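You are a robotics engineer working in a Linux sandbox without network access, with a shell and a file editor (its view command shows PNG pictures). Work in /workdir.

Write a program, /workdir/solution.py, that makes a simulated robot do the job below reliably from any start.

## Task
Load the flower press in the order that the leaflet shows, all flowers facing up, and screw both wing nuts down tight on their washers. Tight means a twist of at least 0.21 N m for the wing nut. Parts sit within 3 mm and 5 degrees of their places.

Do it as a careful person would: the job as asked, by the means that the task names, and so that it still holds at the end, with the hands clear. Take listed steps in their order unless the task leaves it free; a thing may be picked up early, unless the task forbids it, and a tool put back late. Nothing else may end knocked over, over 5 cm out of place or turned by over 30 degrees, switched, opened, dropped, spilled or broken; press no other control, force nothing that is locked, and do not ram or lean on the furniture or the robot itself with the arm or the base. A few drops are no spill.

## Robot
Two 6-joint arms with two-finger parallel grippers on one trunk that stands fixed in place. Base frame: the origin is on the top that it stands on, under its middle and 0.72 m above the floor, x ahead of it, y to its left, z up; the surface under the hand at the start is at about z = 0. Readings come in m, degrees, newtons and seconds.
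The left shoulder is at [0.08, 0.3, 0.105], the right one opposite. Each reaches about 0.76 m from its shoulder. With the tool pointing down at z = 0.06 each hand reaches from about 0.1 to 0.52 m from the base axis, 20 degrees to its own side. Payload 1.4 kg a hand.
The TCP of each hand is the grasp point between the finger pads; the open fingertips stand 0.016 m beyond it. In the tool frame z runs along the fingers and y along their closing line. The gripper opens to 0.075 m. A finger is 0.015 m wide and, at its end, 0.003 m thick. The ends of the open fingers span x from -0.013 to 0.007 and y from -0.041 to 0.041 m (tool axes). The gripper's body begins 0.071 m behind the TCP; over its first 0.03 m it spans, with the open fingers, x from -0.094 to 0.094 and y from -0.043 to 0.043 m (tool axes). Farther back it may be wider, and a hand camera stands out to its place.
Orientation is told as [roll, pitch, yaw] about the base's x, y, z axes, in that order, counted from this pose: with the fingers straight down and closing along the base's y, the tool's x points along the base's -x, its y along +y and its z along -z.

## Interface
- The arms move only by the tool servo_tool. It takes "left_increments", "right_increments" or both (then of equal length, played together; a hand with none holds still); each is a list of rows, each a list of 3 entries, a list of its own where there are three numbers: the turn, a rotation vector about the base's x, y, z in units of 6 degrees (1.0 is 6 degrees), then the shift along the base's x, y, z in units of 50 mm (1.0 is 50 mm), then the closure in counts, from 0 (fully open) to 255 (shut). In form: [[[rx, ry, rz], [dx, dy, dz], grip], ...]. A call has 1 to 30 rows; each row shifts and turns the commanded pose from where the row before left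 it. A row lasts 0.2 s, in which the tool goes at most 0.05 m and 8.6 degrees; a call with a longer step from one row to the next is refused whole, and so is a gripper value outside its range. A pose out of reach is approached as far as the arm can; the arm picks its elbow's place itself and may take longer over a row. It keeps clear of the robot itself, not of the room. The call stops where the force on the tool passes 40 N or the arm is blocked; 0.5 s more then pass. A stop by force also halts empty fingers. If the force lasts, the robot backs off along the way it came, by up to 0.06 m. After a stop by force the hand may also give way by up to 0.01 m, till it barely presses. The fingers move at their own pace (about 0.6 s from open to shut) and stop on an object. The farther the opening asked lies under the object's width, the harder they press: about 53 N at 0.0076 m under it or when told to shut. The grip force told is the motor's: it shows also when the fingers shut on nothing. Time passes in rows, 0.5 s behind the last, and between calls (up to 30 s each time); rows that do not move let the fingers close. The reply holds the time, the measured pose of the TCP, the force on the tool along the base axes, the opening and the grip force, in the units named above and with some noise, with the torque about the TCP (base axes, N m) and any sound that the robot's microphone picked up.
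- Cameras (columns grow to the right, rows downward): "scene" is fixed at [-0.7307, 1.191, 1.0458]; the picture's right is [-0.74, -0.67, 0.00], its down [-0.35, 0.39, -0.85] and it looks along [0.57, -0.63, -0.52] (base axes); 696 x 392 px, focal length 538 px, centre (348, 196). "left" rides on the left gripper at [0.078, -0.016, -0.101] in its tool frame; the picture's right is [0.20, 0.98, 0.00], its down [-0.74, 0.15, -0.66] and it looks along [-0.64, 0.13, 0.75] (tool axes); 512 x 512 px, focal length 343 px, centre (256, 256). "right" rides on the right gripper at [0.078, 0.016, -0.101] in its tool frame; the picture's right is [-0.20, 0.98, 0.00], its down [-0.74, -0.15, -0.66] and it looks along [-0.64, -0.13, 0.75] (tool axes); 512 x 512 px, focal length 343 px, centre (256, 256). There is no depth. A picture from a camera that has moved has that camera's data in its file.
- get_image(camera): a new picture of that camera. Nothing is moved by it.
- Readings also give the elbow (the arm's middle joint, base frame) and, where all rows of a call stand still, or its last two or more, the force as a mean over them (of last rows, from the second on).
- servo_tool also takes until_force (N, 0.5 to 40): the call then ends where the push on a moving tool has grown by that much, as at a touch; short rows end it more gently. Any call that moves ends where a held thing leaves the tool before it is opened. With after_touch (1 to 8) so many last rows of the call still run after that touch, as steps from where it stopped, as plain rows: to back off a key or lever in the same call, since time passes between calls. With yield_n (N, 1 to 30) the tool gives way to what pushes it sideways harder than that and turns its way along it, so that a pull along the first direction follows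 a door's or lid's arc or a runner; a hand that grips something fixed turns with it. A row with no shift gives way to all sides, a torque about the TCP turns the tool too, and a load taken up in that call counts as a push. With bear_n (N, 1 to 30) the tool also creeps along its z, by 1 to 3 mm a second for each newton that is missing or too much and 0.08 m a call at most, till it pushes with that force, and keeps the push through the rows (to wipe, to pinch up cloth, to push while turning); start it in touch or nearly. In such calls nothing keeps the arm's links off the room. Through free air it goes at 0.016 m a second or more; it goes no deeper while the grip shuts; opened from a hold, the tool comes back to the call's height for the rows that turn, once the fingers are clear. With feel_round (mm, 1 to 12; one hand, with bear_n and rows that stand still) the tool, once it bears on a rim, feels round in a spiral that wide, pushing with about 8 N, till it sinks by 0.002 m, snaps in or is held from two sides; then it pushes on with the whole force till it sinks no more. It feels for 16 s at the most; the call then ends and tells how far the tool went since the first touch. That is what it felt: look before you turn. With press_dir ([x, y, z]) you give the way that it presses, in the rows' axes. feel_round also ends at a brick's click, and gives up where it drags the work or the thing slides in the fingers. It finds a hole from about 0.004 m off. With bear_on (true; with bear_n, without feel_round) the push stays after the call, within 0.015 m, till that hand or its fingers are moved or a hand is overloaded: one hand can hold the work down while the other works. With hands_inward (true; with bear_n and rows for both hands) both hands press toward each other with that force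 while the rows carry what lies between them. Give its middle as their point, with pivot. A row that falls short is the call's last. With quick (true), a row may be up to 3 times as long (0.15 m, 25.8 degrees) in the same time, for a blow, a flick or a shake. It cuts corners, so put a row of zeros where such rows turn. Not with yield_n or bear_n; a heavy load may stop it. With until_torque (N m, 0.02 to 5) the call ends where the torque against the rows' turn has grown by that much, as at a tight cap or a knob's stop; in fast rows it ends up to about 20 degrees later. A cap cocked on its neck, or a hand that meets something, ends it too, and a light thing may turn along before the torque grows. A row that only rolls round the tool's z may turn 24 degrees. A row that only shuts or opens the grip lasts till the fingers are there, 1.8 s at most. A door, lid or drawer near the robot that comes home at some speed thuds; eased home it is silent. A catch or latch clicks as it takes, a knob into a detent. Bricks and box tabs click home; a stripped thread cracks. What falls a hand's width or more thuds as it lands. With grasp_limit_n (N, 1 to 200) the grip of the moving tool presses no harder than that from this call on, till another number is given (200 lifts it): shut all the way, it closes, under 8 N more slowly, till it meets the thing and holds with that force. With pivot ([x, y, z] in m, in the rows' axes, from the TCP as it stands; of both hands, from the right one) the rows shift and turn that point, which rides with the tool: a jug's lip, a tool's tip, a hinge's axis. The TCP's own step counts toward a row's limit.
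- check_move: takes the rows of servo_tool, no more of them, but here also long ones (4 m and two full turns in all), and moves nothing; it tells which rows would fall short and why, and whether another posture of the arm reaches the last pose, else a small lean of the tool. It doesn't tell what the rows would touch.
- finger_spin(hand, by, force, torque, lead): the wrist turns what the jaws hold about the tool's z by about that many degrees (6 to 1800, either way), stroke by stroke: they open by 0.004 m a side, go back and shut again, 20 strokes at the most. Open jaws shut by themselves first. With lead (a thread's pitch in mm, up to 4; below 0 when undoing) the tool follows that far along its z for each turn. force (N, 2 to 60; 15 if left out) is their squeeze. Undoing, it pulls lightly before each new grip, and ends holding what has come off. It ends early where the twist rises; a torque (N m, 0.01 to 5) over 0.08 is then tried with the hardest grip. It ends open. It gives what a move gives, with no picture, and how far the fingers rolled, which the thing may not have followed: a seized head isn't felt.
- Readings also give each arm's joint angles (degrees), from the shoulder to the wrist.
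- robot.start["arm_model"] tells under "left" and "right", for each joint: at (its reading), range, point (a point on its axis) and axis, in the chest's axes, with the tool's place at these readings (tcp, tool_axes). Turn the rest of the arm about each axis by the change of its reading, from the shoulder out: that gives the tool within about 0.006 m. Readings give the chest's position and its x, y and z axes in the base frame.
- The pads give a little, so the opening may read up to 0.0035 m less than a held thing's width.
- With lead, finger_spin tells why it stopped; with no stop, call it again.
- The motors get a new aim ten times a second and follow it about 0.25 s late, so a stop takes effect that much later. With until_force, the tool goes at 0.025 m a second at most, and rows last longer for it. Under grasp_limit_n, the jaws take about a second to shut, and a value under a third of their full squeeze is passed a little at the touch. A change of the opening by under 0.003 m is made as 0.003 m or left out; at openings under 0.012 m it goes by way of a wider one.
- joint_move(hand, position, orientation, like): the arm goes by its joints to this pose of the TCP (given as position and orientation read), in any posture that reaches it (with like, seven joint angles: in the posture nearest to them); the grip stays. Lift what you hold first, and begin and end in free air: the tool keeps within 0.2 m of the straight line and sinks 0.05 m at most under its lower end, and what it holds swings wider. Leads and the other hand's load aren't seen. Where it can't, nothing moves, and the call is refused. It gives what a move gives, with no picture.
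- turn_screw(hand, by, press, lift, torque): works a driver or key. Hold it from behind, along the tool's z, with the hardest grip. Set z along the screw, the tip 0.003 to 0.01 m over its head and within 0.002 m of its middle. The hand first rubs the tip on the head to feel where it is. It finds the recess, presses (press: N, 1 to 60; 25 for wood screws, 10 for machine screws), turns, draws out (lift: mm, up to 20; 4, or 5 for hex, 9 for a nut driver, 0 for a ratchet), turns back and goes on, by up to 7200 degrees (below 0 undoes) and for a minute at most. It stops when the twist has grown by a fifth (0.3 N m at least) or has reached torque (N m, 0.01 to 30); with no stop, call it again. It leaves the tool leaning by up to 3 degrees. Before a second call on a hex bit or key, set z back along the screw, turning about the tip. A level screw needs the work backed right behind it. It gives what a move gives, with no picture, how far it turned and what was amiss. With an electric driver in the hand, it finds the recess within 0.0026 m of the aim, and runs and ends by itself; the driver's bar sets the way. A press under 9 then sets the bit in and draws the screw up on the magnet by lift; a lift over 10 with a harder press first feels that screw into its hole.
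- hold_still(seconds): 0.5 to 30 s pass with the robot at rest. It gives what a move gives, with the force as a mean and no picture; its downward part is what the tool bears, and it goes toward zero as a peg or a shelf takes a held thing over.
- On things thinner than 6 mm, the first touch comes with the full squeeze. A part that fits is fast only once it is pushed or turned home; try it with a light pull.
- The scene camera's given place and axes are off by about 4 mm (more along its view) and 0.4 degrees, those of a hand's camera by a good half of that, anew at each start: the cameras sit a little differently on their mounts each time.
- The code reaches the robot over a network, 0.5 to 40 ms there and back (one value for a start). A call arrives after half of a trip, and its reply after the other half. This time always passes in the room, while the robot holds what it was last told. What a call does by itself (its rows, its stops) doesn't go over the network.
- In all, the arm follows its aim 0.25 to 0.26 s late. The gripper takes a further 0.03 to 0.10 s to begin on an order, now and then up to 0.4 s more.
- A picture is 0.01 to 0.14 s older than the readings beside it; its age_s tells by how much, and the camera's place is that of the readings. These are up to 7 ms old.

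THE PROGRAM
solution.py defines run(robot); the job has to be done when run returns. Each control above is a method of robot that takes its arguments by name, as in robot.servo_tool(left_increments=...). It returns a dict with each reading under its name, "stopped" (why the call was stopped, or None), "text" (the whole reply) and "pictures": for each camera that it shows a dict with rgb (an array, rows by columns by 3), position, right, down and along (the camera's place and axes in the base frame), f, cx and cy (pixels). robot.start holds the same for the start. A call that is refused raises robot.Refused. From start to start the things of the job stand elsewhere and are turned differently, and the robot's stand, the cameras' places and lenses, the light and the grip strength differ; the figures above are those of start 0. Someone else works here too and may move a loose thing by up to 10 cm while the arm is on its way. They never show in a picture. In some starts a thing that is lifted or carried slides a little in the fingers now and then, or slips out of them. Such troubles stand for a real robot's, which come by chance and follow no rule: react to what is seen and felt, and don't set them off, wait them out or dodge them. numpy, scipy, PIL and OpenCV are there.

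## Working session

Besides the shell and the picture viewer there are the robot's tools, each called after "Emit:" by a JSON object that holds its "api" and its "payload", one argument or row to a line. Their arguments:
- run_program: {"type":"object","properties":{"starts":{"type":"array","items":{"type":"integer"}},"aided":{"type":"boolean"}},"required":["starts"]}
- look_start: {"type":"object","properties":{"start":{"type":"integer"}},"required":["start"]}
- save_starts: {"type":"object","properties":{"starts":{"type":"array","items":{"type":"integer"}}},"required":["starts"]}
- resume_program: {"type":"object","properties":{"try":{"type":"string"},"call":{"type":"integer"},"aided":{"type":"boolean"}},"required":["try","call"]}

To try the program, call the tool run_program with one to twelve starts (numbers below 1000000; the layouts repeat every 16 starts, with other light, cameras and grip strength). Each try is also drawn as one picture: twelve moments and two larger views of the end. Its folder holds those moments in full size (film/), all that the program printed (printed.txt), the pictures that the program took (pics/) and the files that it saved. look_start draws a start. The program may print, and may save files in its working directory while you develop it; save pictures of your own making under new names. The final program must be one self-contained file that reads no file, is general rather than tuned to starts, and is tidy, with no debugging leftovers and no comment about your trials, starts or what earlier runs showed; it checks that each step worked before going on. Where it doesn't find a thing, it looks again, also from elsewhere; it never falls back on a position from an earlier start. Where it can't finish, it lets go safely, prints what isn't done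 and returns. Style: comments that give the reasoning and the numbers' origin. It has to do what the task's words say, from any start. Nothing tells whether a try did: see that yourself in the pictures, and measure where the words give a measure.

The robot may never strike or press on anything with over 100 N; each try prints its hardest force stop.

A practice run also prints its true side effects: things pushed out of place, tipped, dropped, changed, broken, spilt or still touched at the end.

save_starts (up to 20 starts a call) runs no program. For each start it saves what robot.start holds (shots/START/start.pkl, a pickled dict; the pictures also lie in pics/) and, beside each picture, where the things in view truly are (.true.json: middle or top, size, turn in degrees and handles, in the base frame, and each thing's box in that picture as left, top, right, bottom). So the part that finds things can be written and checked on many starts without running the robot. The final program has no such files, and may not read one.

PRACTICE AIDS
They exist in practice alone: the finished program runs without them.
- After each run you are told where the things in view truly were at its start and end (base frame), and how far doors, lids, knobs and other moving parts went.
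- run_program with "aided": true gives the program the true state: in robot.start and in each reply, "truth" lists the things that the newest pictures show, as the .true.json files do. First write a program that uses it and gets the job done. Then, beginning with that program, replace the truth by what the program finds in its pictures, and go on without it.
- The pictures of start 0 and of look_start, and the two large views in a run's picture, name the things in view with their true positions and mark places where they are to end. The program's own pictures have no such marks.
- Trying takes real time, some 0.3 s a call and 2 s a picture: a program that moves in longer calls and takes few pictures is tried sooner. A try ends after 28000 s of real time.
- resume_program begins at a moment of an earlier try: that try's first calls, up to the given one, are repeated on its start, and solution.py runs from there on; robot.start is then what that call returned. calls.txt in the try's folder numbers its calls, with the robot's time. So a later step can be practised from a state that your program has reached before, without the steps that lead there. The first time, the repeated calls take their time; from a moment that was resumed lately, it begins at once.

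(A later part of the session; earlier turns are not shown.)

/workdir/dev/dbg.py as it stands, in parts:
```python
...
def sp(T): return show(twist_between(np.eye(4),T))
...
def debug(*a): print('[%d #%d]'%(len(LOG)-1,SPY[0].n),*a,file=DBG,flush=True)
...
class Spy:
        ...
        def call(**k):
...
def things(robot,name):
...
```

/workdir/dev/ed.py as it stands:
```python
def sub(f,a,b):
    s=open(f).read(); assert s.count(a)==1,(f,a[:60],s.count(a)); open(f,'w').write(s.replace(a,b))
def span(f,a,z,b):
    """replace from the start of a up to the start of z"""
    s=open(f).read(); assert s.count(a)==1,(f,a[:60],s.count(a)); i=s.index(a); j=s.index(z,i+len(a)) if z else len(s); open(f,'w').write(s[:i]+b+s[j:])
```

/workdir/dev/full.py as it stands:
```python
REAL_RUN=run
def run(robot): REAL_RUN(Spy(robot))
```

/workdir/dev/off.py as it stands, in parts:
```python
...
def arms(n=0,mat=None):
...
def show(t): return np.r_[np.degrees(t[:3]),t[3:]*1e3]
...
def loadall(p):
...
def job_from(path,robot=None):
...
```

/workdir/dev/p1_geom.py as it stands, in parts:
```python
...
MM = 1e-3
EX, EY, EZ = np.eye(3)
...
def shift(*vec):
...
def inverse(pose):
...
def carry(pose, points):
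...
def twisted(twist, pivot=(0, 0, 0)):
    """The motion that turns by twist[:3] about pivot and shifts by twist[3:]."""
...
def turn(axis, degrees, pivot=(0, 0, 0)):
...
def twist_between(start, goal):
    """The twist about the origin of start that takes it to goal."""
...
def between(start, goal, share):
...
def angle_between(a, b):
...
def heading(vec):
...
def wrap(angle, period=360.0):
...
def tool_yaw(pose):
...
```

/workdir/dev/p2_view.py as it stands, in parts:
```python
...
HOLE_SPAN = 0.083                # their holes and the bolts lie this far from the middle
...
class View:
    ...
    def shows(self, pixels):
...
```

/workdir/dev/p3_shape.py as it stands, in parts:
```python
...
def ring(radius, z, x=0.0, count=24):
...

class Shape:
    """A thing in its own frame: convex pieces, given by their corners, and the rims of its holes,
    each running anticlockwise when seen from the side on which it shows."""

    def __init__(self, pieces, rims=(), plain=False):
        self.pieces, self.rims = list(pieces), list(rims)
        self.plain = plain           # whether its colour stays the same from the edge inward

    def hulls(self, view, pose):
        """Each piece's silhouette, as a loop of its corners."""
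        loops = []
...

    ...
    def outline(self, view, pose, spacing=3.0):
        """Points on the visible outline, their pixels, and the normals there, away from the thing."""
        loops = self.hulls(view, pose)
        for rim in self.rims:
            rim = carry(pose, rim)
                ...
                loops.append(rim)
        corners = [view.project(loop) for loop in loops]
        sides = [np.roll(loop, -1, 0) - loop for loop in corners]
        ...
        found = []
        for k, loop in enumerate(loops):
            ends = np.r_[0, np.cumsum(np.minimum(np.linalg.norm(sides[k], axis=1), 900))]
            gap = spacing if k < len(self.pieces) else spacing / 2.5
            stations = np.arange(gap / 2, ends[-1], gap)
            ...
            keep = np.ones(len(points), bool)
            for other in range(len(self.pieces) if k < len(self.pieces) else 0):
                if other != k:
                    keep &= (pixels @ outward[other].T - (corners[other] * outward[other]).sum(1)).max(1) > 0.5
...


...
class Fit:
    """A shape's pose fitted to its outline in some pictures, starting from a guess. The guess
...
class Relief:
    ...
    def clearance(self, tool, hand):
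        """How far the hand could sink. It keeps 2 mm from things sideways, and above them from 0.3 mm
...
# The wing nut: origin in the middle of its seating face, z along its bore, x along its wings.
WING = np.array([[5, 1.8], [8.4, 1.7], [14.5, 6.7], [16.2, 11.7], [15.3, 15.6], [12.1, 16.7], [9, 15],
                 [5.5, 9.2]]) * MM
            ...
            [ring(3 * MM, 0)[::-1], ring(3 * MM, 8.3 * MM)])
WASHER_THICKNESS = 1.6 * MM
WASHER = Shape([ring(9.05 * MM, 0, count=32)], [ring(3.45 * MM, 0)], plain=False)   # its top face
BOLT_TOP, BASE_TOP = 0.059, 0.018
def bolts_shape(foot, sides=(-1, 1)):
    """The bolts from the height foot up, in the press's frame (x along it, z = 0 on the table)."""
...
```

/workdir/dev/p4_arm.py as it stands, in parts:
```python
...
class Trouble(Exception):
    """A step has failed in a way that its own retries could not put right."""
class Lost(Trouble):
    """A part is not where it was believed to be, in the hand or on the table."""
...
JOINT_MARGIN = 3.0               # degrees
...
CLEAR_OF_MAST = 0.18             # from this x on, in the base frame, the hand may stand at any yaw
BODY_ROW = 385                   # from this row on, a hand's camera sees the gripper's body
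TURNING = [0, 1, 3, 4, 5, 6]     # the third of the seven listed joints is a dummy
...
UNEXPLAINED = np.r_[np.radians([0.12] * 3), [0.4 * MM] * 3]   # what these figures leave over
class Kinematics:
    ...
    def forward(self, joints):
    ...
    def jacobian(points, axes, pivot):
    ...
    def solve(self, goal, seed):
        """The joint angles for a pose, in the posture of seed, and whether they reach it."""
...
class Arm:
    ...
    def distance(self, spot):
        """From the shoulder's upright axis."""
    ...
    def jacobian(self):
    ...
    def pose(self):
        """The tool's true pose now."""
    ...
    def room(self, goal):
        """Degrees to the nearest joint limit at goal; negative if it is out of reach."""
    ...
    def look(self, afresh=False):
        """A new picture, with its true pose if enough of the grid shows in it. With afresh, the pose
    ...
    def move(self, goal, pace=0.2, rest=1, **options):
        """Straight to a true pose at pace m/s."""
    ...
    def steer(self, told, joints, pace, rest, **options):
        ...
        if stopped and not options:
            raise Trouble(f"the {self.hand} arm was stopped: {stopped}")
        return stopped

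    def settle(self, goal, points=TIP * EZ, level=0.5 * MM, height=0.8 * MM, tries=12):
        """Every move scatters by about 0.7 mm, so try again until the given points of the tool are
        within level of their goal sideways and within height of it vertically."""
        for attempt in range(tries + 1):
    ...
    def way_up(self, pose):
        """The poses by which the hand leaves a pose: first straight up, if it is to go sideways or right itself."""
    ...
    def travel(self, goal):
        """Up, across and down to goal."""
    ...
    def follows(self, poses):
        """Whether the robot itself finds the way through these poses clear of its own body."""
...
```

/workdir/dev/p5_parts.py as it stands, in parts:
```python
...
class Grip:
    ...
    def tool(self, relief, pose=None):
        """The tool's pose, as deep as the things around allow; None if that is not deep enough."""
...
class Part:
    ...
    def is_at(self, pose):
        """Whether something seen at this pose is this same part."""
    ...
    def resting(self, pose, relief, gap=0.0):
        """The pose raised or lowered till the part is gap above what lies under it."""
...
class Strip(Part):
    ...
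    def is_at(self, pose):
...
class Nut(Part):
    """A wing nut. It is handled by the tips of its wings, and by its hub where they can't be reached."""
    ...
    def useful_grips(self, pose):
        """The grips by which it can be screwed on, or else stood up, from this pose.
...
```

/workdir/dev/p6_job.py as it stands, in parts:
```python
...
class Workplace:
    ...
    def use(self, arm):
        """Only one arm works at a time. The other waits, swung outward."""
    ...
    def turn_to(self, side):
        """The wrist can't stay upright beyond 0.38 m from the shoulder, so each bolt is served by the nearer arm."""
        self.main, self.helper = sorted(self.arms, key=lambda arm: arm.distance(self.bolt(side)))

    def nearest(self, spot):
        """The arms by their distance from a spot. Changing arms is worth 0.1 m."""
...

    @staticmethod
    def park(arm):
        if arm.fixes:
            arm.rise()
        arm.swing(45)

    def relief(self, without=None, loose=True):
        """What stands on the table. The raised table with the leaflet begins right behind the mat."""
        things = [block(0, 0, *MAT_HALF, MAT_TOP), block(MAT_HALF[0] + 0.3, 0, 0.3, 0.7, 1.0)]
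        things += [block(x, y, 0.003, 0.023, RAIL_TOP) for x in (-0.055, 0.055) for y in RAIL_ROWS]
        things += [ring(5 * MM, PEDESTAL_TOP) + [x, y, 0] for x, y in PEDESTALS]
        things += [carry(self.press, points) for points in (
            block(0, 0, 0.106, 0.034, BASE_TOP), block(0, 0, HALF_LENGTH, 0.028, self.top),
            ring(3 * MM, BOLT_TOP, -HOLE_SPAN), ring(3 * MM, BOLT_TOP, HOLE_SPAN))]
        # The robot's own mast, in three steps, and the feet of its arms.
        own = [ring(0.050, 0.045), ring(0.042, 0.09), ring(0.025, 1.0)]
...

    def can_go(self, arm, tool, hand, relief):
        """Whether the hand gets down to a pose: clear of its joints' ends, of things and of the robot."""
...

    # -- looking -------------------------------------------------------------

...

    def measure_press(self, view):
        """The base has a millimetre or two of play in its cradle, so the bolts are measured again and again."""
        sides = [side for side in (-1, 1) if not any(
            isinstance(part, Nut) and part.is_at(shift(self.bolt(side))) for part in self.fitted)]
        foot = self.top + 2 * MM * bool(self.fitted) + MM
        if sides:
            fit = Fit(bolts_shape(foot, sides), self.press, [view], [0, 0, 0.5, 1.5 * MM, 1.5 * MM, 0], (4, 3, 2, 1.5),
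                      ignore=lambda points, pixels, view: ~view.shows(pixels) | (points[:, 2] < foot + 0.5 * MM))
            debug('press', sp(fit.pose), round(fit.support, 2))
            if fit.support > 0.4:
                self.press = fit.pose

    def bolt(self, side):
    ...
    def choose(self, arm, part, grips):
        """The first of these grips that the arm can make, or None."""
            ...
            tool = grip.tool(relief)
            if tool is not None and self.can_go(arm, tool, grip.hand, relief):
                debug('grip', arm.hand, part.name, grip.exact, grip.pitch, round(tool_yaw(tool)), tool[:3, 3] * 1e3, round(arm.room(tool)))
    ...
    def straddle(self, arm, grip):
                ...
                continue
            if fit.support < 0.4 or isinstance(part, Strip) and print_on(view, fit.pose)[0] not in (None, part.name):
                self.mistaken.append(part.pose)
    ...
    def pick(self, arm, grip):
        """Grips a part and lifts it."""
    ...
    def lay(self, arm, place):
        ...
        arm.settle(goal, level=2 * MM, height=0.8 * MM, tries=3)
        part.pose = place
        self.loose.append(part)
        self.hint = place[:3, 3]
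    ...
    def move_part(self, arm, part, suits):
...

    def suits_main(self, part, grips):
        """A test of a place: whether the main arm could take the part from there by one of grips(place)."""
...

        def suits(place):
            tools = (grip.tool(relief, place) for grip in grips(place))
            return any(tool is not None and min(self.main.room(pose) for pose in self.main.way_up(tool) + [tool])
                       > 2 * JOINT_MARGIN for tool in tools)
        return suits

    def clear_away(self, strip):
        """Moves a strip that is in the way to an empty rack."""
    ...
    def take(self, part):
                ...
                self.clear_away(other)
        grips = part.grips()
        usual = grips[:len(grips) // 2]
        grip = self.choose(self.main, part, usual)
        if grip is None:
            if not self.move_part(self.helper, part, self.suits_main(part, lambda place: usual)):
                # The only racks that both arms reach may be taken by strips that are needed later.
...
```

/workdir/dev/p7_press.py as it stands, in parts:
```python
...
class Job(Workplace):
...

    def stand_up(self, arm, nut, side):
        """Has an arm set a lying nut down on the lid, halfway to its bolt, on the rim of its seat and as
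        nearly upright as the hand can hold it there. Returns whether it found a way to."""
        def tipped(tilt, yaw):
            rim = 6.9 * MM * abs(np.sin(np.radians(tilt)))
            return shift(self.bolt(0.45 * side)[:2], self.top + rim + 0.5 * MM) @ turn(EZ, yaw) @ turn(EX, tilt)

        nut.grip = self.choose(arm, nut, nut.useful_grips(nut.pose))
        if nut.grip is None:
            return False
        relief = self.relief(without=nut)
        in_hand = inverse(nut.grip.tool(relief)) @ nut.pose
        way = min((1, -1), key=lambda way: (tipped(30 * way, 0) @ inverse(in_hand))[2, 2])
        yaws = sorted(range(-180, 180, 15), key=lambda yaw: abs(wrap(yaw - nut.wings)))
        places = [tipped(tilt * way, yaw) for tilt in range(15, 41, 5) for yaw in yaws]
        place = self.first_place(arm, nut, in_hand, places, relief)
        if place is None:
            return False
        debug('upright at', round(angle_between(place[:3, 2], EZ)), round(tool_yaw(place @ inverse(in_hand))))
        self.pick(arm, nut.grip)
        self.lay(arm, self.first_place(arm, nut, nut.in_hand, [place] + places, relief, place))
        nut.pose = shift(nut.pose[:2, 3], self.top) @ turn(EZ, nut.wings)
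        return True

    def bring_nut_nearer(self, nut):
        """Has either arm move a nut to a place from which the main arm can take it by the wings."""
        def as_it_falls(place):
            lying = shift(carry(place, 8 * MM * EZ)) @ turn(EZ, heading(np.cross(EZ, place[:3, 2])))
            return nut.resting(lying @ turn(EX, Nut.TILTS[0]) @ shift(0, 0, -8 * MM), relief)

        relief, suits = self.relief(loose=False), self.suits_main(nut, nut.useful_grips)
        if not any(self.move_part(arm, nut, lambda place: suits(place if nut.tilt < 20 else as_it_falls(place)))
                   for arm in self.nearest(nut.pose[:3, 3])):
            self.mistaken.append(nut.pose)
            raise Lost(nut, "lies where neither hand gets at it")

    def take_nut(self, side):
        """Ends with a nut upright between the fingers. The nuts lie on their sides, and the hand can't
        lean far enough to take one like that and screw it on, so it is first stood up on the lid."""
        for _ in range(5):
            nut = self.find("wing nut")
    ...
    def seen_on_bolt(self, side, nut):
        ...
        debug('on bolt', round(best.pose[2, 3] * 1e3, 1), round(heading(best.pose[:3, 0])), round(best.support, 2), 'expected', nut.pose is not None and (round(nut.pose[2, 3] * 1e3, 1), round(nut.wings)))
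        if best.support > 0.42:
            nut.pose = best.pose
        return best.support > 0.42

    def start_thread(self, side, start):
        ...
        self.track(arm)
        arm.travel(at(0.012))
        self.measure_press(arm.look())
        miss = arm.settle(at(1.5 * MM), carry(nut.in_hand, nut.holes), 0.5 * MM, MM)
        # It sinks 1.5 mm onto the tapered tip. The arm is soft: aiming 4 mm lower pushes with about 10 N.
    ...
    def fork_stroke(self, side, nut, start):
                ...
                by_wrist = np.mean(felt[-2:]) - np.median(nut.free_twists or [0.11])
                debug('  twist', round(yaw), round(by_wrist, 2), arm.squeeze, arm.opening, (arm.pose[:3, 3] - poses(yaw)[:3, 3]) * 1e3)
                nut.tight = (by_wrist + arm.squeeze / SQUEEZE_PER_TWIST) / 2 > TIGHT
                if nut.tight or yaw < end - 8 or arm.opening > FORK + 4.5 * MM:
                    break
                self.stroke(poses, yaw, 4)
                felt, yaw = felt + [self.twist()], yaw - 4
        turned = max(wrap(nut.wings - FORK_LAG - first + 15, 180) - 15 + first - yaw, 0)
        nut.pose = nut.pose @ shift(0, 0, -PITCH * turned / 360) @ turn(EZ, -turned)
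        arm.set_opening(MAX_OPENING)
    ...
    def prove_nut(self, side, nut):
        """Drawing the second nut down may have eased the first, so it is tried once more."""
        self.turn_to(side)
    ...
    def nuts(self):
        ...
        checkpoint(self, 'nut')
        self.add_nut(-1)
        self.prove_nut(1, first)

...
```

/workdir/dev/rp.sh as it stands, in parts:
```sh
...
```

View /tmp/s.png

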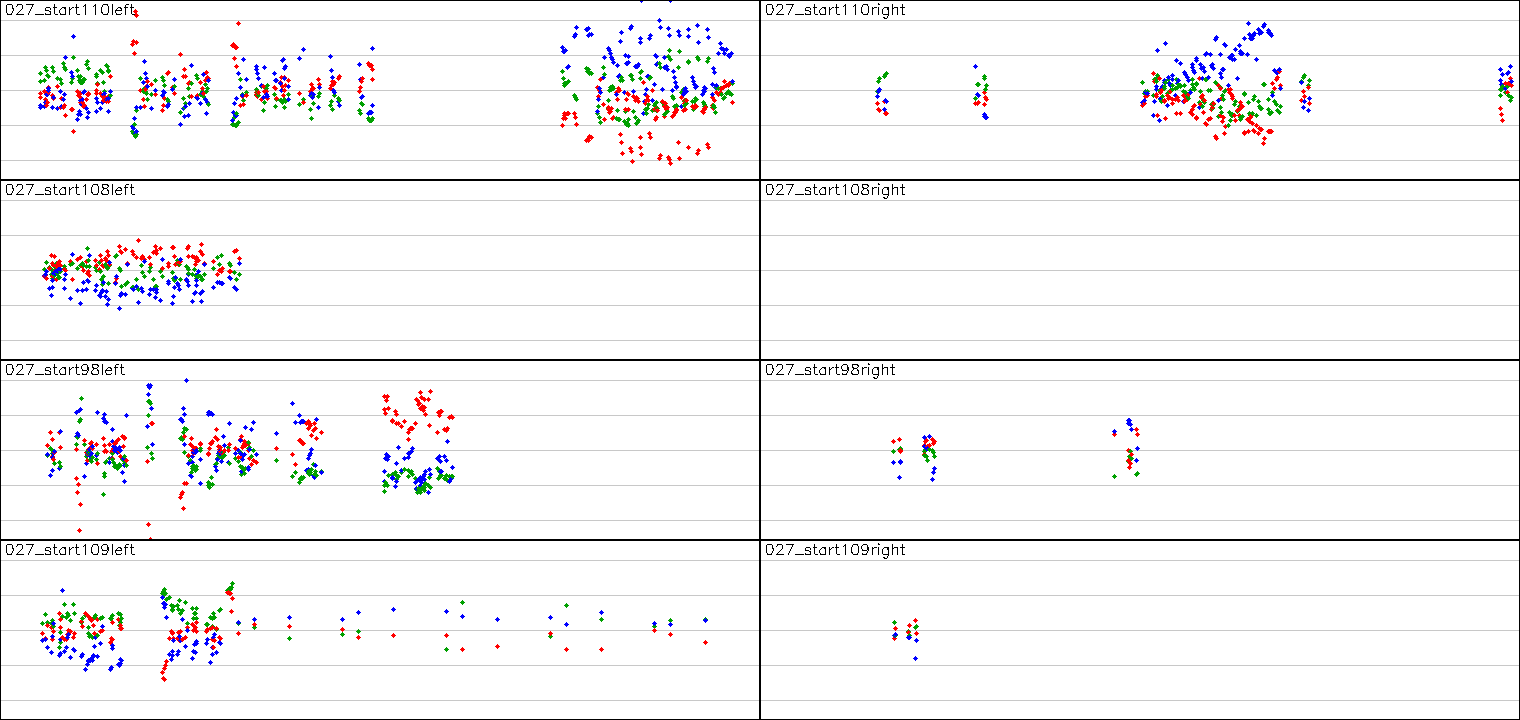

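```bash
cd /workdir/dev; cat > t47.py <<'E'
exec(open('off.py').read())
M=loadall('/workdir/runs/030_start110/moves.pkl')
job=job_from('/workdir/runs/027_start110/ck_washers.pkl')
for m in M:
    if (m['hand']=='left' and 446<=m['n']<=700) or 560<=m['n']<=586:
        a=job.arms[m['hand']=='right']; J=a.kin.jacobian(*a.kin.forward(m['joints'])[1:],m['told'][:3,3])
        print(m['n'],m['hand'][0],m['count'],m['by'][:18].ljust(18),show(twist_between(m['told'],m['aims'][-1])).round(1),np.degrees(np.linalg.solve(J,twist_between(m['told'],m['aims'][-1]))).round(1),np.degrees(m['joints']).round())
E
python3 t47.py; grep -v "^#" /workdir/runs/030_start110/replies.txt | sed -E 's/[-0-9.]+/N/g' | sort | uniq -c | sort -rn | cut -c1-420 | head
```

```text
446 l 5 steer/move         [-0.4 -0.8  0.2 -0.4 -1.5  0.9] [ 0.6 -0.1 -0.   0.1  0.5  1.1] [ 69.   1. 126.  59. 130.  93.]
448 l 4 steer/move         [ 0.   0.  -0.4 -2.2  0.1  0.7] [ 0.5 -0.3  0.2  0.3 -0.   0.1] [ 69.   4. 128.  55. 130.  94.]
449 l 2 steer/move         [-0.1  0.7 -0.5 -4.2 -0.3  1.9] [ 0.5 -0.6 -0.   0.7 -0.7 -0.1] [ 69.   3. 128.  56. 130.  92.]
450 l 2 steer/move         [-0.5  0.1 -0.  -1.7 -0.4  2. ] [ 0.2 -0.7  0.1  0.3 -0.3  0.3] [ 69.   3. 127.  56. 130.  93.]
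452 l 2 steer/move         [-0.3  0.1 -0.4 -1.1 -0.5  0.4] [ 0.2 -0.4  0.2 -0.2 -0.1 -0.2] [ 69.   3. 128.  55. 130.  92.]
453 l 1 set_opening/pick   [-0.4  0.6 -0.4 -3.3 -0.9 -0.5] [ 0.3 -0.4  0.3 -0.2 -0.7 -0.1] [ 68.   3. 128.  55. 131.  92.]
455 l 3 steer/move         [-0.   0.2 -0.2 -2.3  2.1  3. ] [ 0.2 -0.9  0.2  0.8 -0.2 -0.1] [ 68.   2. 125.  60. 130.  92.]
456 l 4 steer/move         [-0.1  1.  -0.7 -3.7  0.6  2.4] [ 0.1 -0.5 -0.3  0.8 -0.9 -0.7] [ 61.  -6. 117.  67. 120.  84.]
458 l 11 steer/move         [-1.   0.3  0.6 -0.4 -1.8  1.8] [-0.2 -0.4  0.4 -0.5 -1.   0.4] [ 40.  17.  94.  71.  80. 101.]
459 l 6 steer/move         [-1.1 -0.  -0.1 -2.2 -0.9  1.9] [ 0.  -0.6  0.8 -0.7 -0.9 -0.1] [ 30.  17. 105.  58.  56.  90.]
460 l 4 steer/move         [-0.6  0.4  0.4 -2.2 -1.1  1.7] [ 0.1 -0.6  0.7 -0.5 -0.7  0.7] [ 30.  18. 108.  54.  56.  91.]
461 l 2 steer/move         [-0.9 -0.1  0.2 -1.9 -1.2  3.1] [ 0.1 -0.8  0.8 -0.7 -0.7  0.4] [ 30.  18. 109.  53.  56.  91.]
462 l 2 steer/move         [-1.  -0.3  0.1 -1.6 -1.1  3.5] [ 0.1 -0.9  0.7 -0.6 -0.7  0.2] [ 30.  18. 109.  53.  56.  91.]
463 l 2 steer/move         [-1.  -0.3  0.  -1.6 -1.   3.5] [ 0.1 -0.9  0.7 -0.6 -0.7  0.1] [ 30.  18. 109.  53.  56.  91.]
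464 l 2 steer/move         [-1.  -0.3 -0.  -1.6 -0.9  3.5] [ 0.  -0.9  0.7 -0.6 -0.7  0. ] [ 30.  18. 109.  53.  56.  91.]
465 l 1 set_opening/releas [-0.9 -0.3 -0.1 -1.6 -0.6  3.5] [ 0.  -0.8  0.6 -0.4 -0.6 -0. ] [ 30.  18. 109.  53.  55.  91.]
466 l 1 steer/move         [ 0.   0.8 -0.  -4.9  1.8  4.1] [ 0.  -0.8  0.3  1.2 -0.4  0. ] [ 30.  17. 106.  57.  56.  91.]
467 l 5 steer/move         [ 1.4  0.   0.7 -1.7  3.8  0.5] [ 0.2 -0.3  0.   1.1  1.   0.9] [ 40.  17.  95.  69.  79. 101.]
469 l 5 steer/move         [ 0.4 -0.1  0.4 -1.5  1.6  1.1] [ 0.2 -0.3  0.1  0.5  0.3  0.6] [ 45.  18.  90.  77. 100. 108.]
472 l 11 steer/move         [-0.8  0.4 -0.7 -0.4 -0.8  0.7] [-0.2 -0.3  0.2 -0.4 -0.9 -0.8] [46. 25. 80. 70. 97. 48.]
474 l 13 steer/swing        [-0.8  0.  -0.3 -1.  -0.1  1.3] [-0.4  0.4 -0.6  0.8 -0.5 -0.7] [-44.   4.  97.  79.  90.   1.]
560 r 26 steer/move         [ 0.7 -0.   1.3  3.3  1.1  3.7] [-0.5 -0.3 -0.6  0.3 -0.3 -1.8] [ 57.  17.  93.  72.  88. -83.]
561 r 2 steer/move         [ 0.5 -0.2  0.2  3.7  1.   3.6] [-0.5 -0.  -0.8  0.4 -0.1 -0.7] [ 57.  17.  97.  67.  88. -84.]
563 r 2 steer/move         [-0.5 -0.4 -0.7  3.4 -3.1  4.1] [-0.5 -0.  -0.8  1.   0.6  0.2] [ 57.  18.  95.  68.  89. -78.]
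564 r 2 steer/move         [ 0.1 -0.4  0.5  4.3 -2.3  5. ] [-0.6 -0.4 -0.6  0.7  0.3 -1.1] [ 57.  18.  95.  68.  89. -78.]
565 r 2 steer/move         [ 0.2 -0.4  0.2  3.  -1.9  5.2] [-0.5 -0.5 -0.5  0.6  0.2 -0.7] [ 56.  18.  95.  68.  88. -79.]
566 r 2 steer/move         [-0.2 -0.6 -0.2  3.5 -2.9  4.8] [-0.4 -0.4 -0.5  0.7  0.7 -0.3] [ 57.  18.  95.  68.  89. -79.]
567 r 1 set_opening/fork_s [-0.2 -0.6 -0.1  3.  -2.7  4.4] [-0.3 -0.4 -0.4  0.6  0.7 -0.3] [ 57.  18.  95.  68.  89. -79.]
568 r 28 follow/stroke      [-0.   0.4 -1.   1.8 -0.1  4.8] [-0.4  0.2 -1.3  1.4 -0.3  0.6] [ 43.  15. 100.  66.  89.  97.]
569 r 2 twist/fork_stroke  [-0.   0.4 -0.8  1.7 -0.1  4.8] [-0.3  0.2 -1.3  1.4 -0.3  0.4] [ 43.  15. 100.  66.  89.  98.]
570 r 1 set_opening/fork_s [-0.   0.4 -0.9  1.8 -0.1  5.1] [-0.4  0.2 -1.4  1.5 -0.3  0.5] [ 43.  15. 100.  66.  89.  98.]
571 r 3 steer/move         [ 0.1  0.8 -0.5  0.1 -1.7  5. ] [-0.5  0.  -1.1  1.6 -0.7 -0. ] [44. 14. 96. 70. 89. 98.]
572 r 27 steer/move         [ 0.6  0.   1.5  1.4 -1.4  3.7] [-0.4 -0.9  0.2  0.2 -0.3 -1.9] [ 57.  18.  92.  72.  89. -82.]
573 r 2 steer/move         [ 0.9 -0.3  0.5  2.7 -0.1  3.4] [-0.5 -0.7  0.1 -0.3 -0.2 -1. ] [ 57.  17.  96.  68.  89. -83.]
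575 r 2 steer/move         [-0.1  0.6 -0.5  0.5 -1.6  2.6] [-0.4  0.1 -0.7  1.  -0.4  0. ] [ 57.  18.  96.  67.  88. -78.]
576 r 2 steer/move         [ 0.2  0.2  0.8  1.3 -2.3  2.6] [-0.5 -0.5  0.   0.5 -0.3 -1.3] [ 57.  18.  95.  68.  88. -78.]
577 r 2 steer/move         [ 0.6 -0.1  0.2  3.  -1.7  4.5] [-0.7 -0.6 -0.2  0.4 -0.2 -0.8] [ 57.  18.  96.  68.  88. -78.]
578 r 2 steer/move         [ 0.5 -0.2 -0.1  3.7 -0.   4.7] [-0.6 -0.2 -0.9  0.6 -0.1 -0.5] [ 57.  18.  96.  67.  88. -78.]
579 r 1 set_opening/fork_s [ 0.5 -0.2 -0.1  3.4 -0.4  4.8] [-0.6 -0.3 -0.8  0.6 -0.1 -0.5] [ 57.  18.  96.  67.  89. -78.]
580 r 28 follow/stroke      [ 0.1  0.3 -0.8  2.1 -0.1  5.8] [-0.4  0.  -1.3  1.4 -0.3  0.4] [ 43.  15. 100.  65.  89.  98.]
581 r 2 twist/fork_stroke  [ 0.2  0.2 -0.6  2.  -0.1  5.8] [-0.4 -0.  -1.2  1.3 -0.3  0.2] [ 43.  15. 100.  65.  89.  98.]
582 r 1 set_opening/fork_s [ 0.1  0.4 -0.4  1.1 -0.8  4.8] [-0.4 -0.  -1.   1.3 -0.3  0. ] [ 43.  15. 100.  65.  89.  98.]
583 r 3 steer/move         [-0.2  0.6 -0.   0.4 -2.2  6.5] [-0.5  0.1 -1.5  2.  -0.3 -0.4] [44. 15. 96. 70. 89. 99.]
584 r 27 steer/move         [ 0.7  0.1  1.3  0.2 -2.8  6. ] [-0.4 -1.3  0.3  0.5 -0.4 -1.7] [ 57.  18.  92.  72.  88. -83.]
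585 r 2 steer/move         [ 0.5 -1.   0.4  3.6 -1.9  6. ] [-0.4 -1.   0.   0.1  0.6 -0.8] [ 57.  18.  96.  67.  88. -84.]
653 l 11 steer/move         [-0.8 -0.5  0.8 -0.5 -1.8  1.6] [ 0.1 -0.8  0.5 -0.5 -0.5  0.9] [ 29.  -0. 113.  70.  90. 111.]
656 l 10 steer/move         [-0.1  0.  -0.7 -1.   2.4  3. ] [-0.  -0.7  0.3  0.2  0.  -0.8] [ 66.  25.  80.  79. 100.  98.]
659 l 10 steer/move         [-0.4  0.8 -0.8 -1.6 -0.9  0.4] [-0.1 -0.  -0.  -0.1 -0.9 -0.8] [67. 26. 78. 70. 96. 39.]
661 l 15 steer/swing        [-1.2 -0.  -0.4 -2.2 -1.6  3.2] [-0.5  0.2 -0.8  1.4 -0.9 -0.9] [-44.   4.  97.  78.  90.   1.]
692 l 12 steer/move         [-0.5 -0.7  0.6  0.3 -0.7  3.3] [ 0.2 -0.7 -0.1  0.1  0.2  0.8] [ 53.  -2. 113.  70. 100.  85.]
695 l 11 steer/move         [-0.8  0.5 -0.7 -1.3 -1.8  2.9] [-0.1 -0.3 -0.4  0.2 -1.  -0.6] [ 56.  -0. 112.  62.  94.  27.]
699 l 15 steer/move         [ 1.4 -0.  -1.   0.2  2.2  2.1] [ 0.3  0.4 -0.6  1.3  0.6 -0.7] [ 71.  11. 102.  76.  97. -42.]
700 l 5 steer/move         [ 1.  -0.5  0.5 -1.2  1.9  3.5] [ 0.2  0.3 -0.6  1.5  0.3  1.1] [ 76.  29.  99.  78. 108. -34.]
    206    stopped=None time_s: N | left_position: [N, N, N] | left_orientation: [N, N, N] | left_force: [N, N, N] | left_wrist_torque: [N, N, N] | left_gripper_width: N | left_finger_force: N | left_joint angles: [N, N, N, N, N, N, N] | left joints allow a turn about the tool's z of: [N, N]
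    142    stopped=None time_s: N | right_position: [N, N, N] | right_orientation: [N, N, N] | right_force: [N, N, N] | right_wrist_torque: [N, N, N] | right_gripper_width: N | right_finger_force: N | right_joint angles: [N, N, N, N, N, N, N] | right joints allow a turn about the tool's z of: [N, N]
     68    stopped=None 
     55    stopped=None time_s: N | left_position: [N, N, N] | left_orientation: [N, N, N] | left_force: [N, N, N] | left_mean force: [N, N, N] | left_wrist_torque: [N, N, N] | left_gripper_width: N | left_finger_force: N | left_joint angles: [N, N, N, N, N, N, N] | left joints allow a turn about the tool's z of: [N, N]
     53    stopped=None time_s: N | right_position: [N, N, N] | right_orientation: [N, N, N] | right_force: [N, N, N] | right_mean force: [N, N, N] | right_wrist_torque: [N, N, N] | right_gripper_width: N | right_finger_force: N | right_joint angles: [N, N, N, N, N, N, N] | right joints allow a turn about the tool's z of: [N, N]
     30    stopped=None every row is in reach
     11    stopped=None left hand would fall short: row N, N, N (row N: joint N at its end (N is at the shoulder); short by N m and N degrees; another posture of the arm reaches the last pose)
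      8    stopped=None right hand would fall short: row N, N, N (row N: joint N at its end (N is at the shoulder); short by N m and N degrees; another posture of the arm reaches the last pose)
      2    stopped='stopped in row N (right hand): the torque grew by the amount asked; the commanded pose is now the measured one' time_s: N | right_position: [N, N, N] | right_orientation: [N, N, N] | right_force: [N, N, N] | right_wrist_torque: [N, N, N] | right_gripper_width: N | right_finger_force: N | right_joint angles: [N, N, N, N, N, N, N] | right joints allow a turn about the tool's z of: [N, N] | stopped i
      1    stopped='stopped in row N (right hand): the held thing left the tool; the commanded pose is now the measured one' time_s: N | right_position: [N, N, N] | right_orientation: [N, N, N] | right_force: [N, N, N] | right_mean force: [N, N, N] | right_wrist_torque: [N, N, N] | right_gripper_width: N | right_finger_force: N | right_joint angles: [N, N, N, N, N, N, N] | right joints allow a turn about the tool's z
```

```bash
cd /workdir/dev; grep -n -B1 "held thing left" /workdir/runs/030_start110/replies.txt | cut -c1-200; cat > /tmp/e.py <<'E'
exec(open('/workdir/dev/ed.py').read())
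span('p3_shape.py','class Shape:','    def hulls','''class Shape:
    """A thing in its own frame: convex pieces, given by their corners; the rims of its holes; and faces
    whose borders show as edges, each with the number of its piece. Rims and faces run anticlockwise
    when seen from the side on which they show."""

    def __init__(self, pieces, rims=(), faces=(), plain=False):
        self.pieces, self.details = list(pieces), [(None, rim) for rim in rims] + list(faces)
        self.plain = plain           # whether its colour stays the same from the edge inward

''')
span('p3_shape.py','''        loops = self.hulls(view, pose)
        for rim''','''        corners = [view''','''        loops, owners = self.hulls(view, pose), list(range(len(self.pieces)))
        for owner, loop in self.details:
            loop = carry(pose, loop)
            if angle_between(np.cross(loop[1] - loop[0], loop[2] - loop[1]), view.eye - loop[0]) < 78:
                loops.append(loop)
                owners.append(owner)
''')
sub('p3_shape.py','for k, loop in enumerate(loops):\n            ends','for k, (loop, owner) in enumerate(zip(loops, owners)):\n            ends')
sub('p3_shape.py','gap = spacing if k < len(self.pieces) else spacing / 2.5','gap = spacing / 2.5 if owner is None else spacing')
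sub('p3_shape.py','''            for other in range(len(self.pieces) if k < len(self.pieces) else 0):
                if other != k:''','''            for other in range(len(self.pieces)):
                if owner not in (None, other):''')
span('p3_shape.py','WING = np.array','WASHER_THICKNESS =','''WING = np.array([[5.6, 1.8], [8.4, 1.7], [14.4, 6.8], [16.3, 12.1], [15.3, 15.7], [12.1, 16.8], [8.8, 14.9],
                 [5.4, 8.8]]) * MM
WING_TIP, HUB_RADIUS, HUB_HEIGHT = WING[3], 7 * MM, 8 * MM
WING_FACES = [(piece, np.array([[side * x, y * 1.3 * MM, z] for x, z in WING])[::-side * y])
              for piece, side in ((1, -1), (2, 1)) for y in (-1, 1)]
NUT = Shape([np.vstack([ring(HUB_RADIUS, 0), ring(5.4 * MM, HUB_HEIGHT)])]
            + [np.vstack([face for owner, face in WING_FACES if owner == piece]) for piece in (1, 2)],
            [ring(3 * MM, 0)[::-1], ring(3 * MM, HUB_HEIGHT)], WING_FACES)
''')
sub('p3_shape.py',", [ring(3.45 * MM, 0)], plain=False)",", [ring(3.45 * MM, 0)])")
sub('p7_press.py','rim = 6.9 * MM * abs','rim = HUB_RADIUS * abs')
sub('p4_arm.py','''            raise Trouble(f"the {self.hand} arm was stopped: {stopped}")
        return stopped
''','''            raise Trouble(f"the {self.hand} arm was stopped: {stopped}")
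        if not stopped:
            # The robot's record of its aim drifts from ours, by some hundredths of a millimetre a call.
            self.aim = twisted(-np.clip(twist_between(self.told, told) / 4, -UNEXPLAINED, UNEXPLAINED), aim[:3, 3]) @ aim
        return stopped
''')
E
python3 /tmp/e.py; cat > t48.py <<'E'
exec(open('off.py').read())
import time
job=job_from('/workdir/runs/027_start110/ck_washers.pkl')
for a in job.arms: a.kin.limits[2,0]=np.radians(32)
rel=job.relief(loose=False); nut=Nut()
def lying(x,y,w,t=117): return nut.resting(shift(x,y,0)@turn(EZ,w)@turn(EX,t)@shift(0,0,-8*MM),rel)
nut.pose=twisted(np.r_[np.radians([117.35,-28.37,-18.79]),np.array([-83.02,97.17,15.19])*MM])
for arm in job.arms:
    for g in nut.useful_grips(nut.pose):
        t=g.tool(rel)
        if t is None: print(arm.hand,g.pitch,None); continue
        way=arm.way_up(t)[::-1]+[t]; passed=[between(a,b,s) for a,b in zip(way,way[1:]) for s in(0,.25,.5,.75,1)]
        print(arm.hand,g.pitch,round(tool_yaw(t)),[round(arm.room(p)) for p in way],round(min(rel.clearance(p,g.hand) for p in passed)*1e3,2))
E
python3 t48.py;  ./rp.sh 030_start110 405 409 250
```

```text
1131-#930 servo_tool {'right_increments': ([0.0, 0.0, 0.0, 0.0, 0.0, 0.0], 2, 204)}
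1132:   stopped='stopped in row 2 (right hand): the held thing left the tool; the commanded pose is now the measured one' time_s: 1283.7 | right_position: [0.2725, -0.0369, 0.0727] | right_orientation
left -30 -118 [13, 15, 20] -0.0
left 40 62 [-11, -19, -19] 0.0
left -25 -118 [13, 18, 22] -0.0
right -30 -118 [-48, -47, -47] -0.0
right 40 62 [46, 65, 63] 0.0
right -25 -118 [-48, -48, -48] -0.0
#405 ([-1.6, 2.59, -60.8, -7.45, -4.24, 0.79], 10, 0)} t: 465.3 | p: [0.1932, 0.1487, 0.0933] | o: [-2.0, -8.3, -87.6] | force: [-2.1, 3.5, -1.5] | w: 0.0744 | ff: 0.0 | j: [50.7, -12.6, 0.0, 122.1, 65.1, 83.5, -36.8] 
#406 get_image {'camera': 'left'} 
#407 check_move {'increments': ([11.29, 3.11, 59.47, 2.42, 0.97, -69.95], 3, 0)} every row is in reach
#408 check_move {'increments': ([10.94, 2.3, 59.34, 1.18, -200.8, -67.44], 3, 0)} every row is in reach
#409 ([10.99, 2.47, 60.28, 2.77, 2.87, 1.02], 11, 141)} t: 469.3 | p: [0.1955, 0.1512, 0.0949] | o: [1.0, 2.6, -29.3] | force: [-3.6, 3.6, -2.3] | w: 0.033 | ff: 0.2 | j: [44.6, -3.2, 0.0, 115.1, 70.9, 90.3, 15.3] 
```

```bash
cd /workdir/dev; cat > /tmp/e.py <<'E'
exec(open('/workdir/dev/ed.py').read())
span('p6_job.py','    def can_go(self','    # -- looking','''    @staticmethod
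    def fits(arm, tool, hand, relief, margin=JOINT_MARGIN):
        """Whether the hand gets down to a pose, clear of its joints' ends and of things."""
        if tool is None or arm.room(tool) < margin:
            return False
        way = arm.way_up(tool)[::-1] + [tool]
        passed = [between(a, b, share) for a, b in zip(way, way[1:]) for share in (0, 0.25, 0.5, 0.75, 1)]
        return (min(relief.clearance(pose, hand) for pose in passed) > -0.1 * MM
                and min(arm.room(pose) for pose in way) > margin)

    def can_go(self, arm, tool, hand, relief):
        """Likewise, and clear of the robot itself."""
        return self.fits(arm, tool, hand, relief) and self.use(arm).follows(arm.way_up(tool)[::-1] + [tool])

''')
sub('p6_job.py','if tool is not None and self.can_go(arm, tool, grip.hand, relief):','if self.can_go(arm, tool, grip.hand, relief):')
span('p6_job.py','    def suits_main(self','    def clear_away','''    def suits_main(self, grips, place, relief):
        """Whether the main arm could take a part from a place by one of these grips, with room to spare."""
        return any(self.fits(self.main, grip.tool(relief, place), grip.hand, relief, 2 * JOINT_MARGIN) for grip in grips)

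''')
sub('p6_job.py','''        grips = part.grips()
        usual = grips[:len(grips) // 2]
''','''        def suits(place):
            return self.suits_main(usual, place, self.relief(without=part))

        grips = part.grips()
        usual = grips[:len(grips) // 2]
''')
s=open('p6_job.py').read(); s=s.replace('self.suits_main(part, lambda place: usual)','suits'); open('p6_job.py','w').write(s)
sub('p6_job.py','''        part.pose = place
        self.loose.append(part)''','''        part.pose, part.support = place, 1.0
        self.loose.append(part)''')
sub('p6_job.py','if fit.support < 0.4 or isinstance','if fit.support < 0.35 or isinstance')
span('p7_press.py','    def stand_up(self','    def take_nut','''    def stand_up(self, arm, nut, side):
        """Has an arm set a lying nut down on the lid, where the main arm reaches it, on the rim of its seat
        and as nearly upright as the hand can hold it there. Returns whether it found a way to."""
        def tipped(spot, tilt, yaw):
            rim = HUB_RADIUS * abs(np.sin(np.radians(tilt)))
            return shift(spot[:2], self.top + rim + 0.5 * MM) @ turn(EZ, yaw) @ turn(EX, tilt)

        nut.grip = self.choose(arm, nut, nut.useful_grips(nut.pose))
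        if nut.grip is None:
            return False
        relief = self.relief(without=nut)
        in_hand = inverse(nut.grip.tool(relief)) @ nut.pose
        spots = [self.bolt(share * side) for share in (0.45, 0, -0.45)]
        spots = spots[:1] + [spot for spot in spots[1:] if self.main.distance(spot) < UPRIGHT_REACH - 0.02]
        way = min((1, -1), key=lambda way: (tipped(spots[0], 30 * way, 0) @ inverse(in_hand))[2, 2])
        yaws = sorted(range(-180, 180, 15), key=lambda yaw: abs(wrap(yaw - nut.wings)))
        places = [tipped(spot, tilt * way, yaw) for tilt in range(15, 41, 5) for spot in spots for yaw in yaws]
        place = self.first_place(arm, nut, in_hand, places, relief)
        if place is None:
            return False
        debug('upright at', round(angle_between(place[:3, 2], EZ)), round(tool_yaw(place @ inverse(in_hand))), place[:2, 3] * 1e3)
        self.pick(arm, nut.grip)
        self.lay(arm, self.first_place(arm, nut, nut.in_hand, [place] + places, relief, place))
        nut.pose = shift(nut.pose[:2, 3], self.top) @ turn(EZ, nut.wings)
        return True

    def bring_nut_nearer(self, nut):
        """Has either arm move a nut to a place from which the main arm can take it by the wings,
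        even if it falls 8 mm and 12 degrees off."""
        def suits(place):
            middle, tilt = carry(place, HUB_HEIGHT * EZ), 0 if nut.tilt < 20 else Nut.TILTS[0]
            wings = heading(np.cross(EZ, place[:3, 2]) if tilt else place[:3, 0])
            poses = (nut.resting(shift(middle) @ turn(EZ, wings + 12 * by) @ shift(0, 8 * MM * off, 0)
                                 @ turn(EX, tilt) @ shift(0, 0, -HUB_HEIGHT), relief)
                     for by, off in ((0, 0), (-1, -1), (1, 1), (-1, 1), (1, -1)))
            return all(self.suits_main(nut.useful_grips(pose), pose, relief) for pose in poses)

        relief = self.relief(without=nut)
        if not any(self.move_part(arm, nut, suits) for arm in self.nearest(nut.pose[:3, 3])):
            self.mistaken.append(nut.pose)
            raise Lost(nut, "lies where neither hand gets at it")

''')
sub('p4_arm.py','''BODY_ROW =''','''UPRIGHT_REACH = 0.38             # farther from the shoulder, the wrist can't keep the hand upright
BODY_ROW =''')
sub('p6_job.py','''"""The wrist can't stay upright beyond 0.38 m from the shoulder, so each bolt is served by the nearer arm."""''','''"""Washers and nuts need an upright hand, so each bolt is served by the nearer arm."""''')
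sub('p7_press.py','''        arm.travel(at(0.012))
        self.measure_press(arm.look())
''','''        arm.travel(at(0.012) @ shift(-0.012, 0, 0))   # a little aside, so that it does not hide the bolt
        self.measure_press(arm.look(), [side])
        arm.move(at(6 * MM), 0.05)
''')
sub('p6_job.py','''    def measure_press(self, view):''','''    def measure_press(self, view, sides=(-1, 1)):''')
sub('p6_job.py','''        sides = [side for side in (-1, 1) if not any(
            isinstance(part, Nut) and part.is_at(shift(self.bolt(side))) for part in self.fitted)]
        foot = self.top + 2 * MM * bool(self.fitted) + MM
        if sides:
            fit = Fit(bolts_shape(foot, sides), self.press, [view], [0, 0, 0.5, 1.5 * MM, 1.5 * MM, 0], (4, 3, 2, 1.5),
                      ignore=lambda points, pixels, view: ~view.shows(pixels) | (points[:, 2] < foot + 0.5 * MM))
            debug('press', sp(fit.pose), round(fit.support, 2))
            if fit.support > 0.4:
                self.press = fit.pose
''','''        foot = self.top + 2 * MM * bool(self.fitted) + MM
        fit = Fit(bolts_shape(foot, sides), self.press, [view], [0, 0, 0.5, 1.5 * MM, 1.5 * MM, 0], (6, 4, 3, 2, 1.5),
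                  ignore=lambda points, pixels, view: ~view.shows(pixels) | (points[:, 2] < foot + 0.5 * MM))
        debug('press', sp(fit.pose), round(fit.support, 2), [(carry(fit.pose, [s * HOLE_SPAN, 0, 0]) - self.bolt(s))[:2] * 1e3 for s in sides])
        if fit.support > 0.4:
            self.press = fit.pose
''')
sub('p7_press.py','''        if best.support > 0.42:
            nut.pose = best.pose
        return best.support > 0.42
''','''        if best.support > 0.34:      # a bare bolt gives 0.25 at most; brass against wood 0.42 at least
            nut.pose = best.pose
        return best.support > 0.34
''')
sub('p7_press.py','''                debug('  twist', round(yaw), round(by_wrist, 2), arm.squeeze, arm.opening, (arm.pose[:3, 3] - poses(yaw)[:3, 3]) * 1e3)
                nut.tight = (by_wrist + arm.squeeze / SQUEEZE_PER_TWIST) / 2 > TIGHT
                if nut.tight or yaw < end - 8 or arm.opening > FORK + 4.5 * MM:
                    break
''','''                debug('  twist', round(yaw), round(by_wrist, 2), arm.squeeze, arm.opening, (arm.pose[:3, 3] - poses(yaw)[:3, 3]) * 1e3)
                # Both readings mislead once the hand has been pushed off the bolt's axis.
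                if np.linalg.norm((arm.pose - poses(yaw))[:2, 3]) > 3.5 * MM and arm.squeeze > 0.2 * SQUEEZE_PER_TWIST:
                    break
                nut.tight = (by_wrist + arm.squeeze / SQUEEZE_PER_TWIST) / 2 > TIGHT
                if nut.tight or yaw < end - 8 or arm.opening > FORK + 4.5 * MM:
                    break
''')
sub('p7_press.py','''        """Drawing the second nut down may have eased the first, so it is tried once more."""''','''        """Tries a nut once more with a fresh hold. Drawing the second one down may have eased the first."""''')
sub('p7_press.py','''        self.add_nut(-1)
''','''        self.prove_nut(-1, self.add_nut(-1))
''')
E
python3 /tmp/e.py; python3 build.py dbg.py full.py
```

```text
(no output)
```

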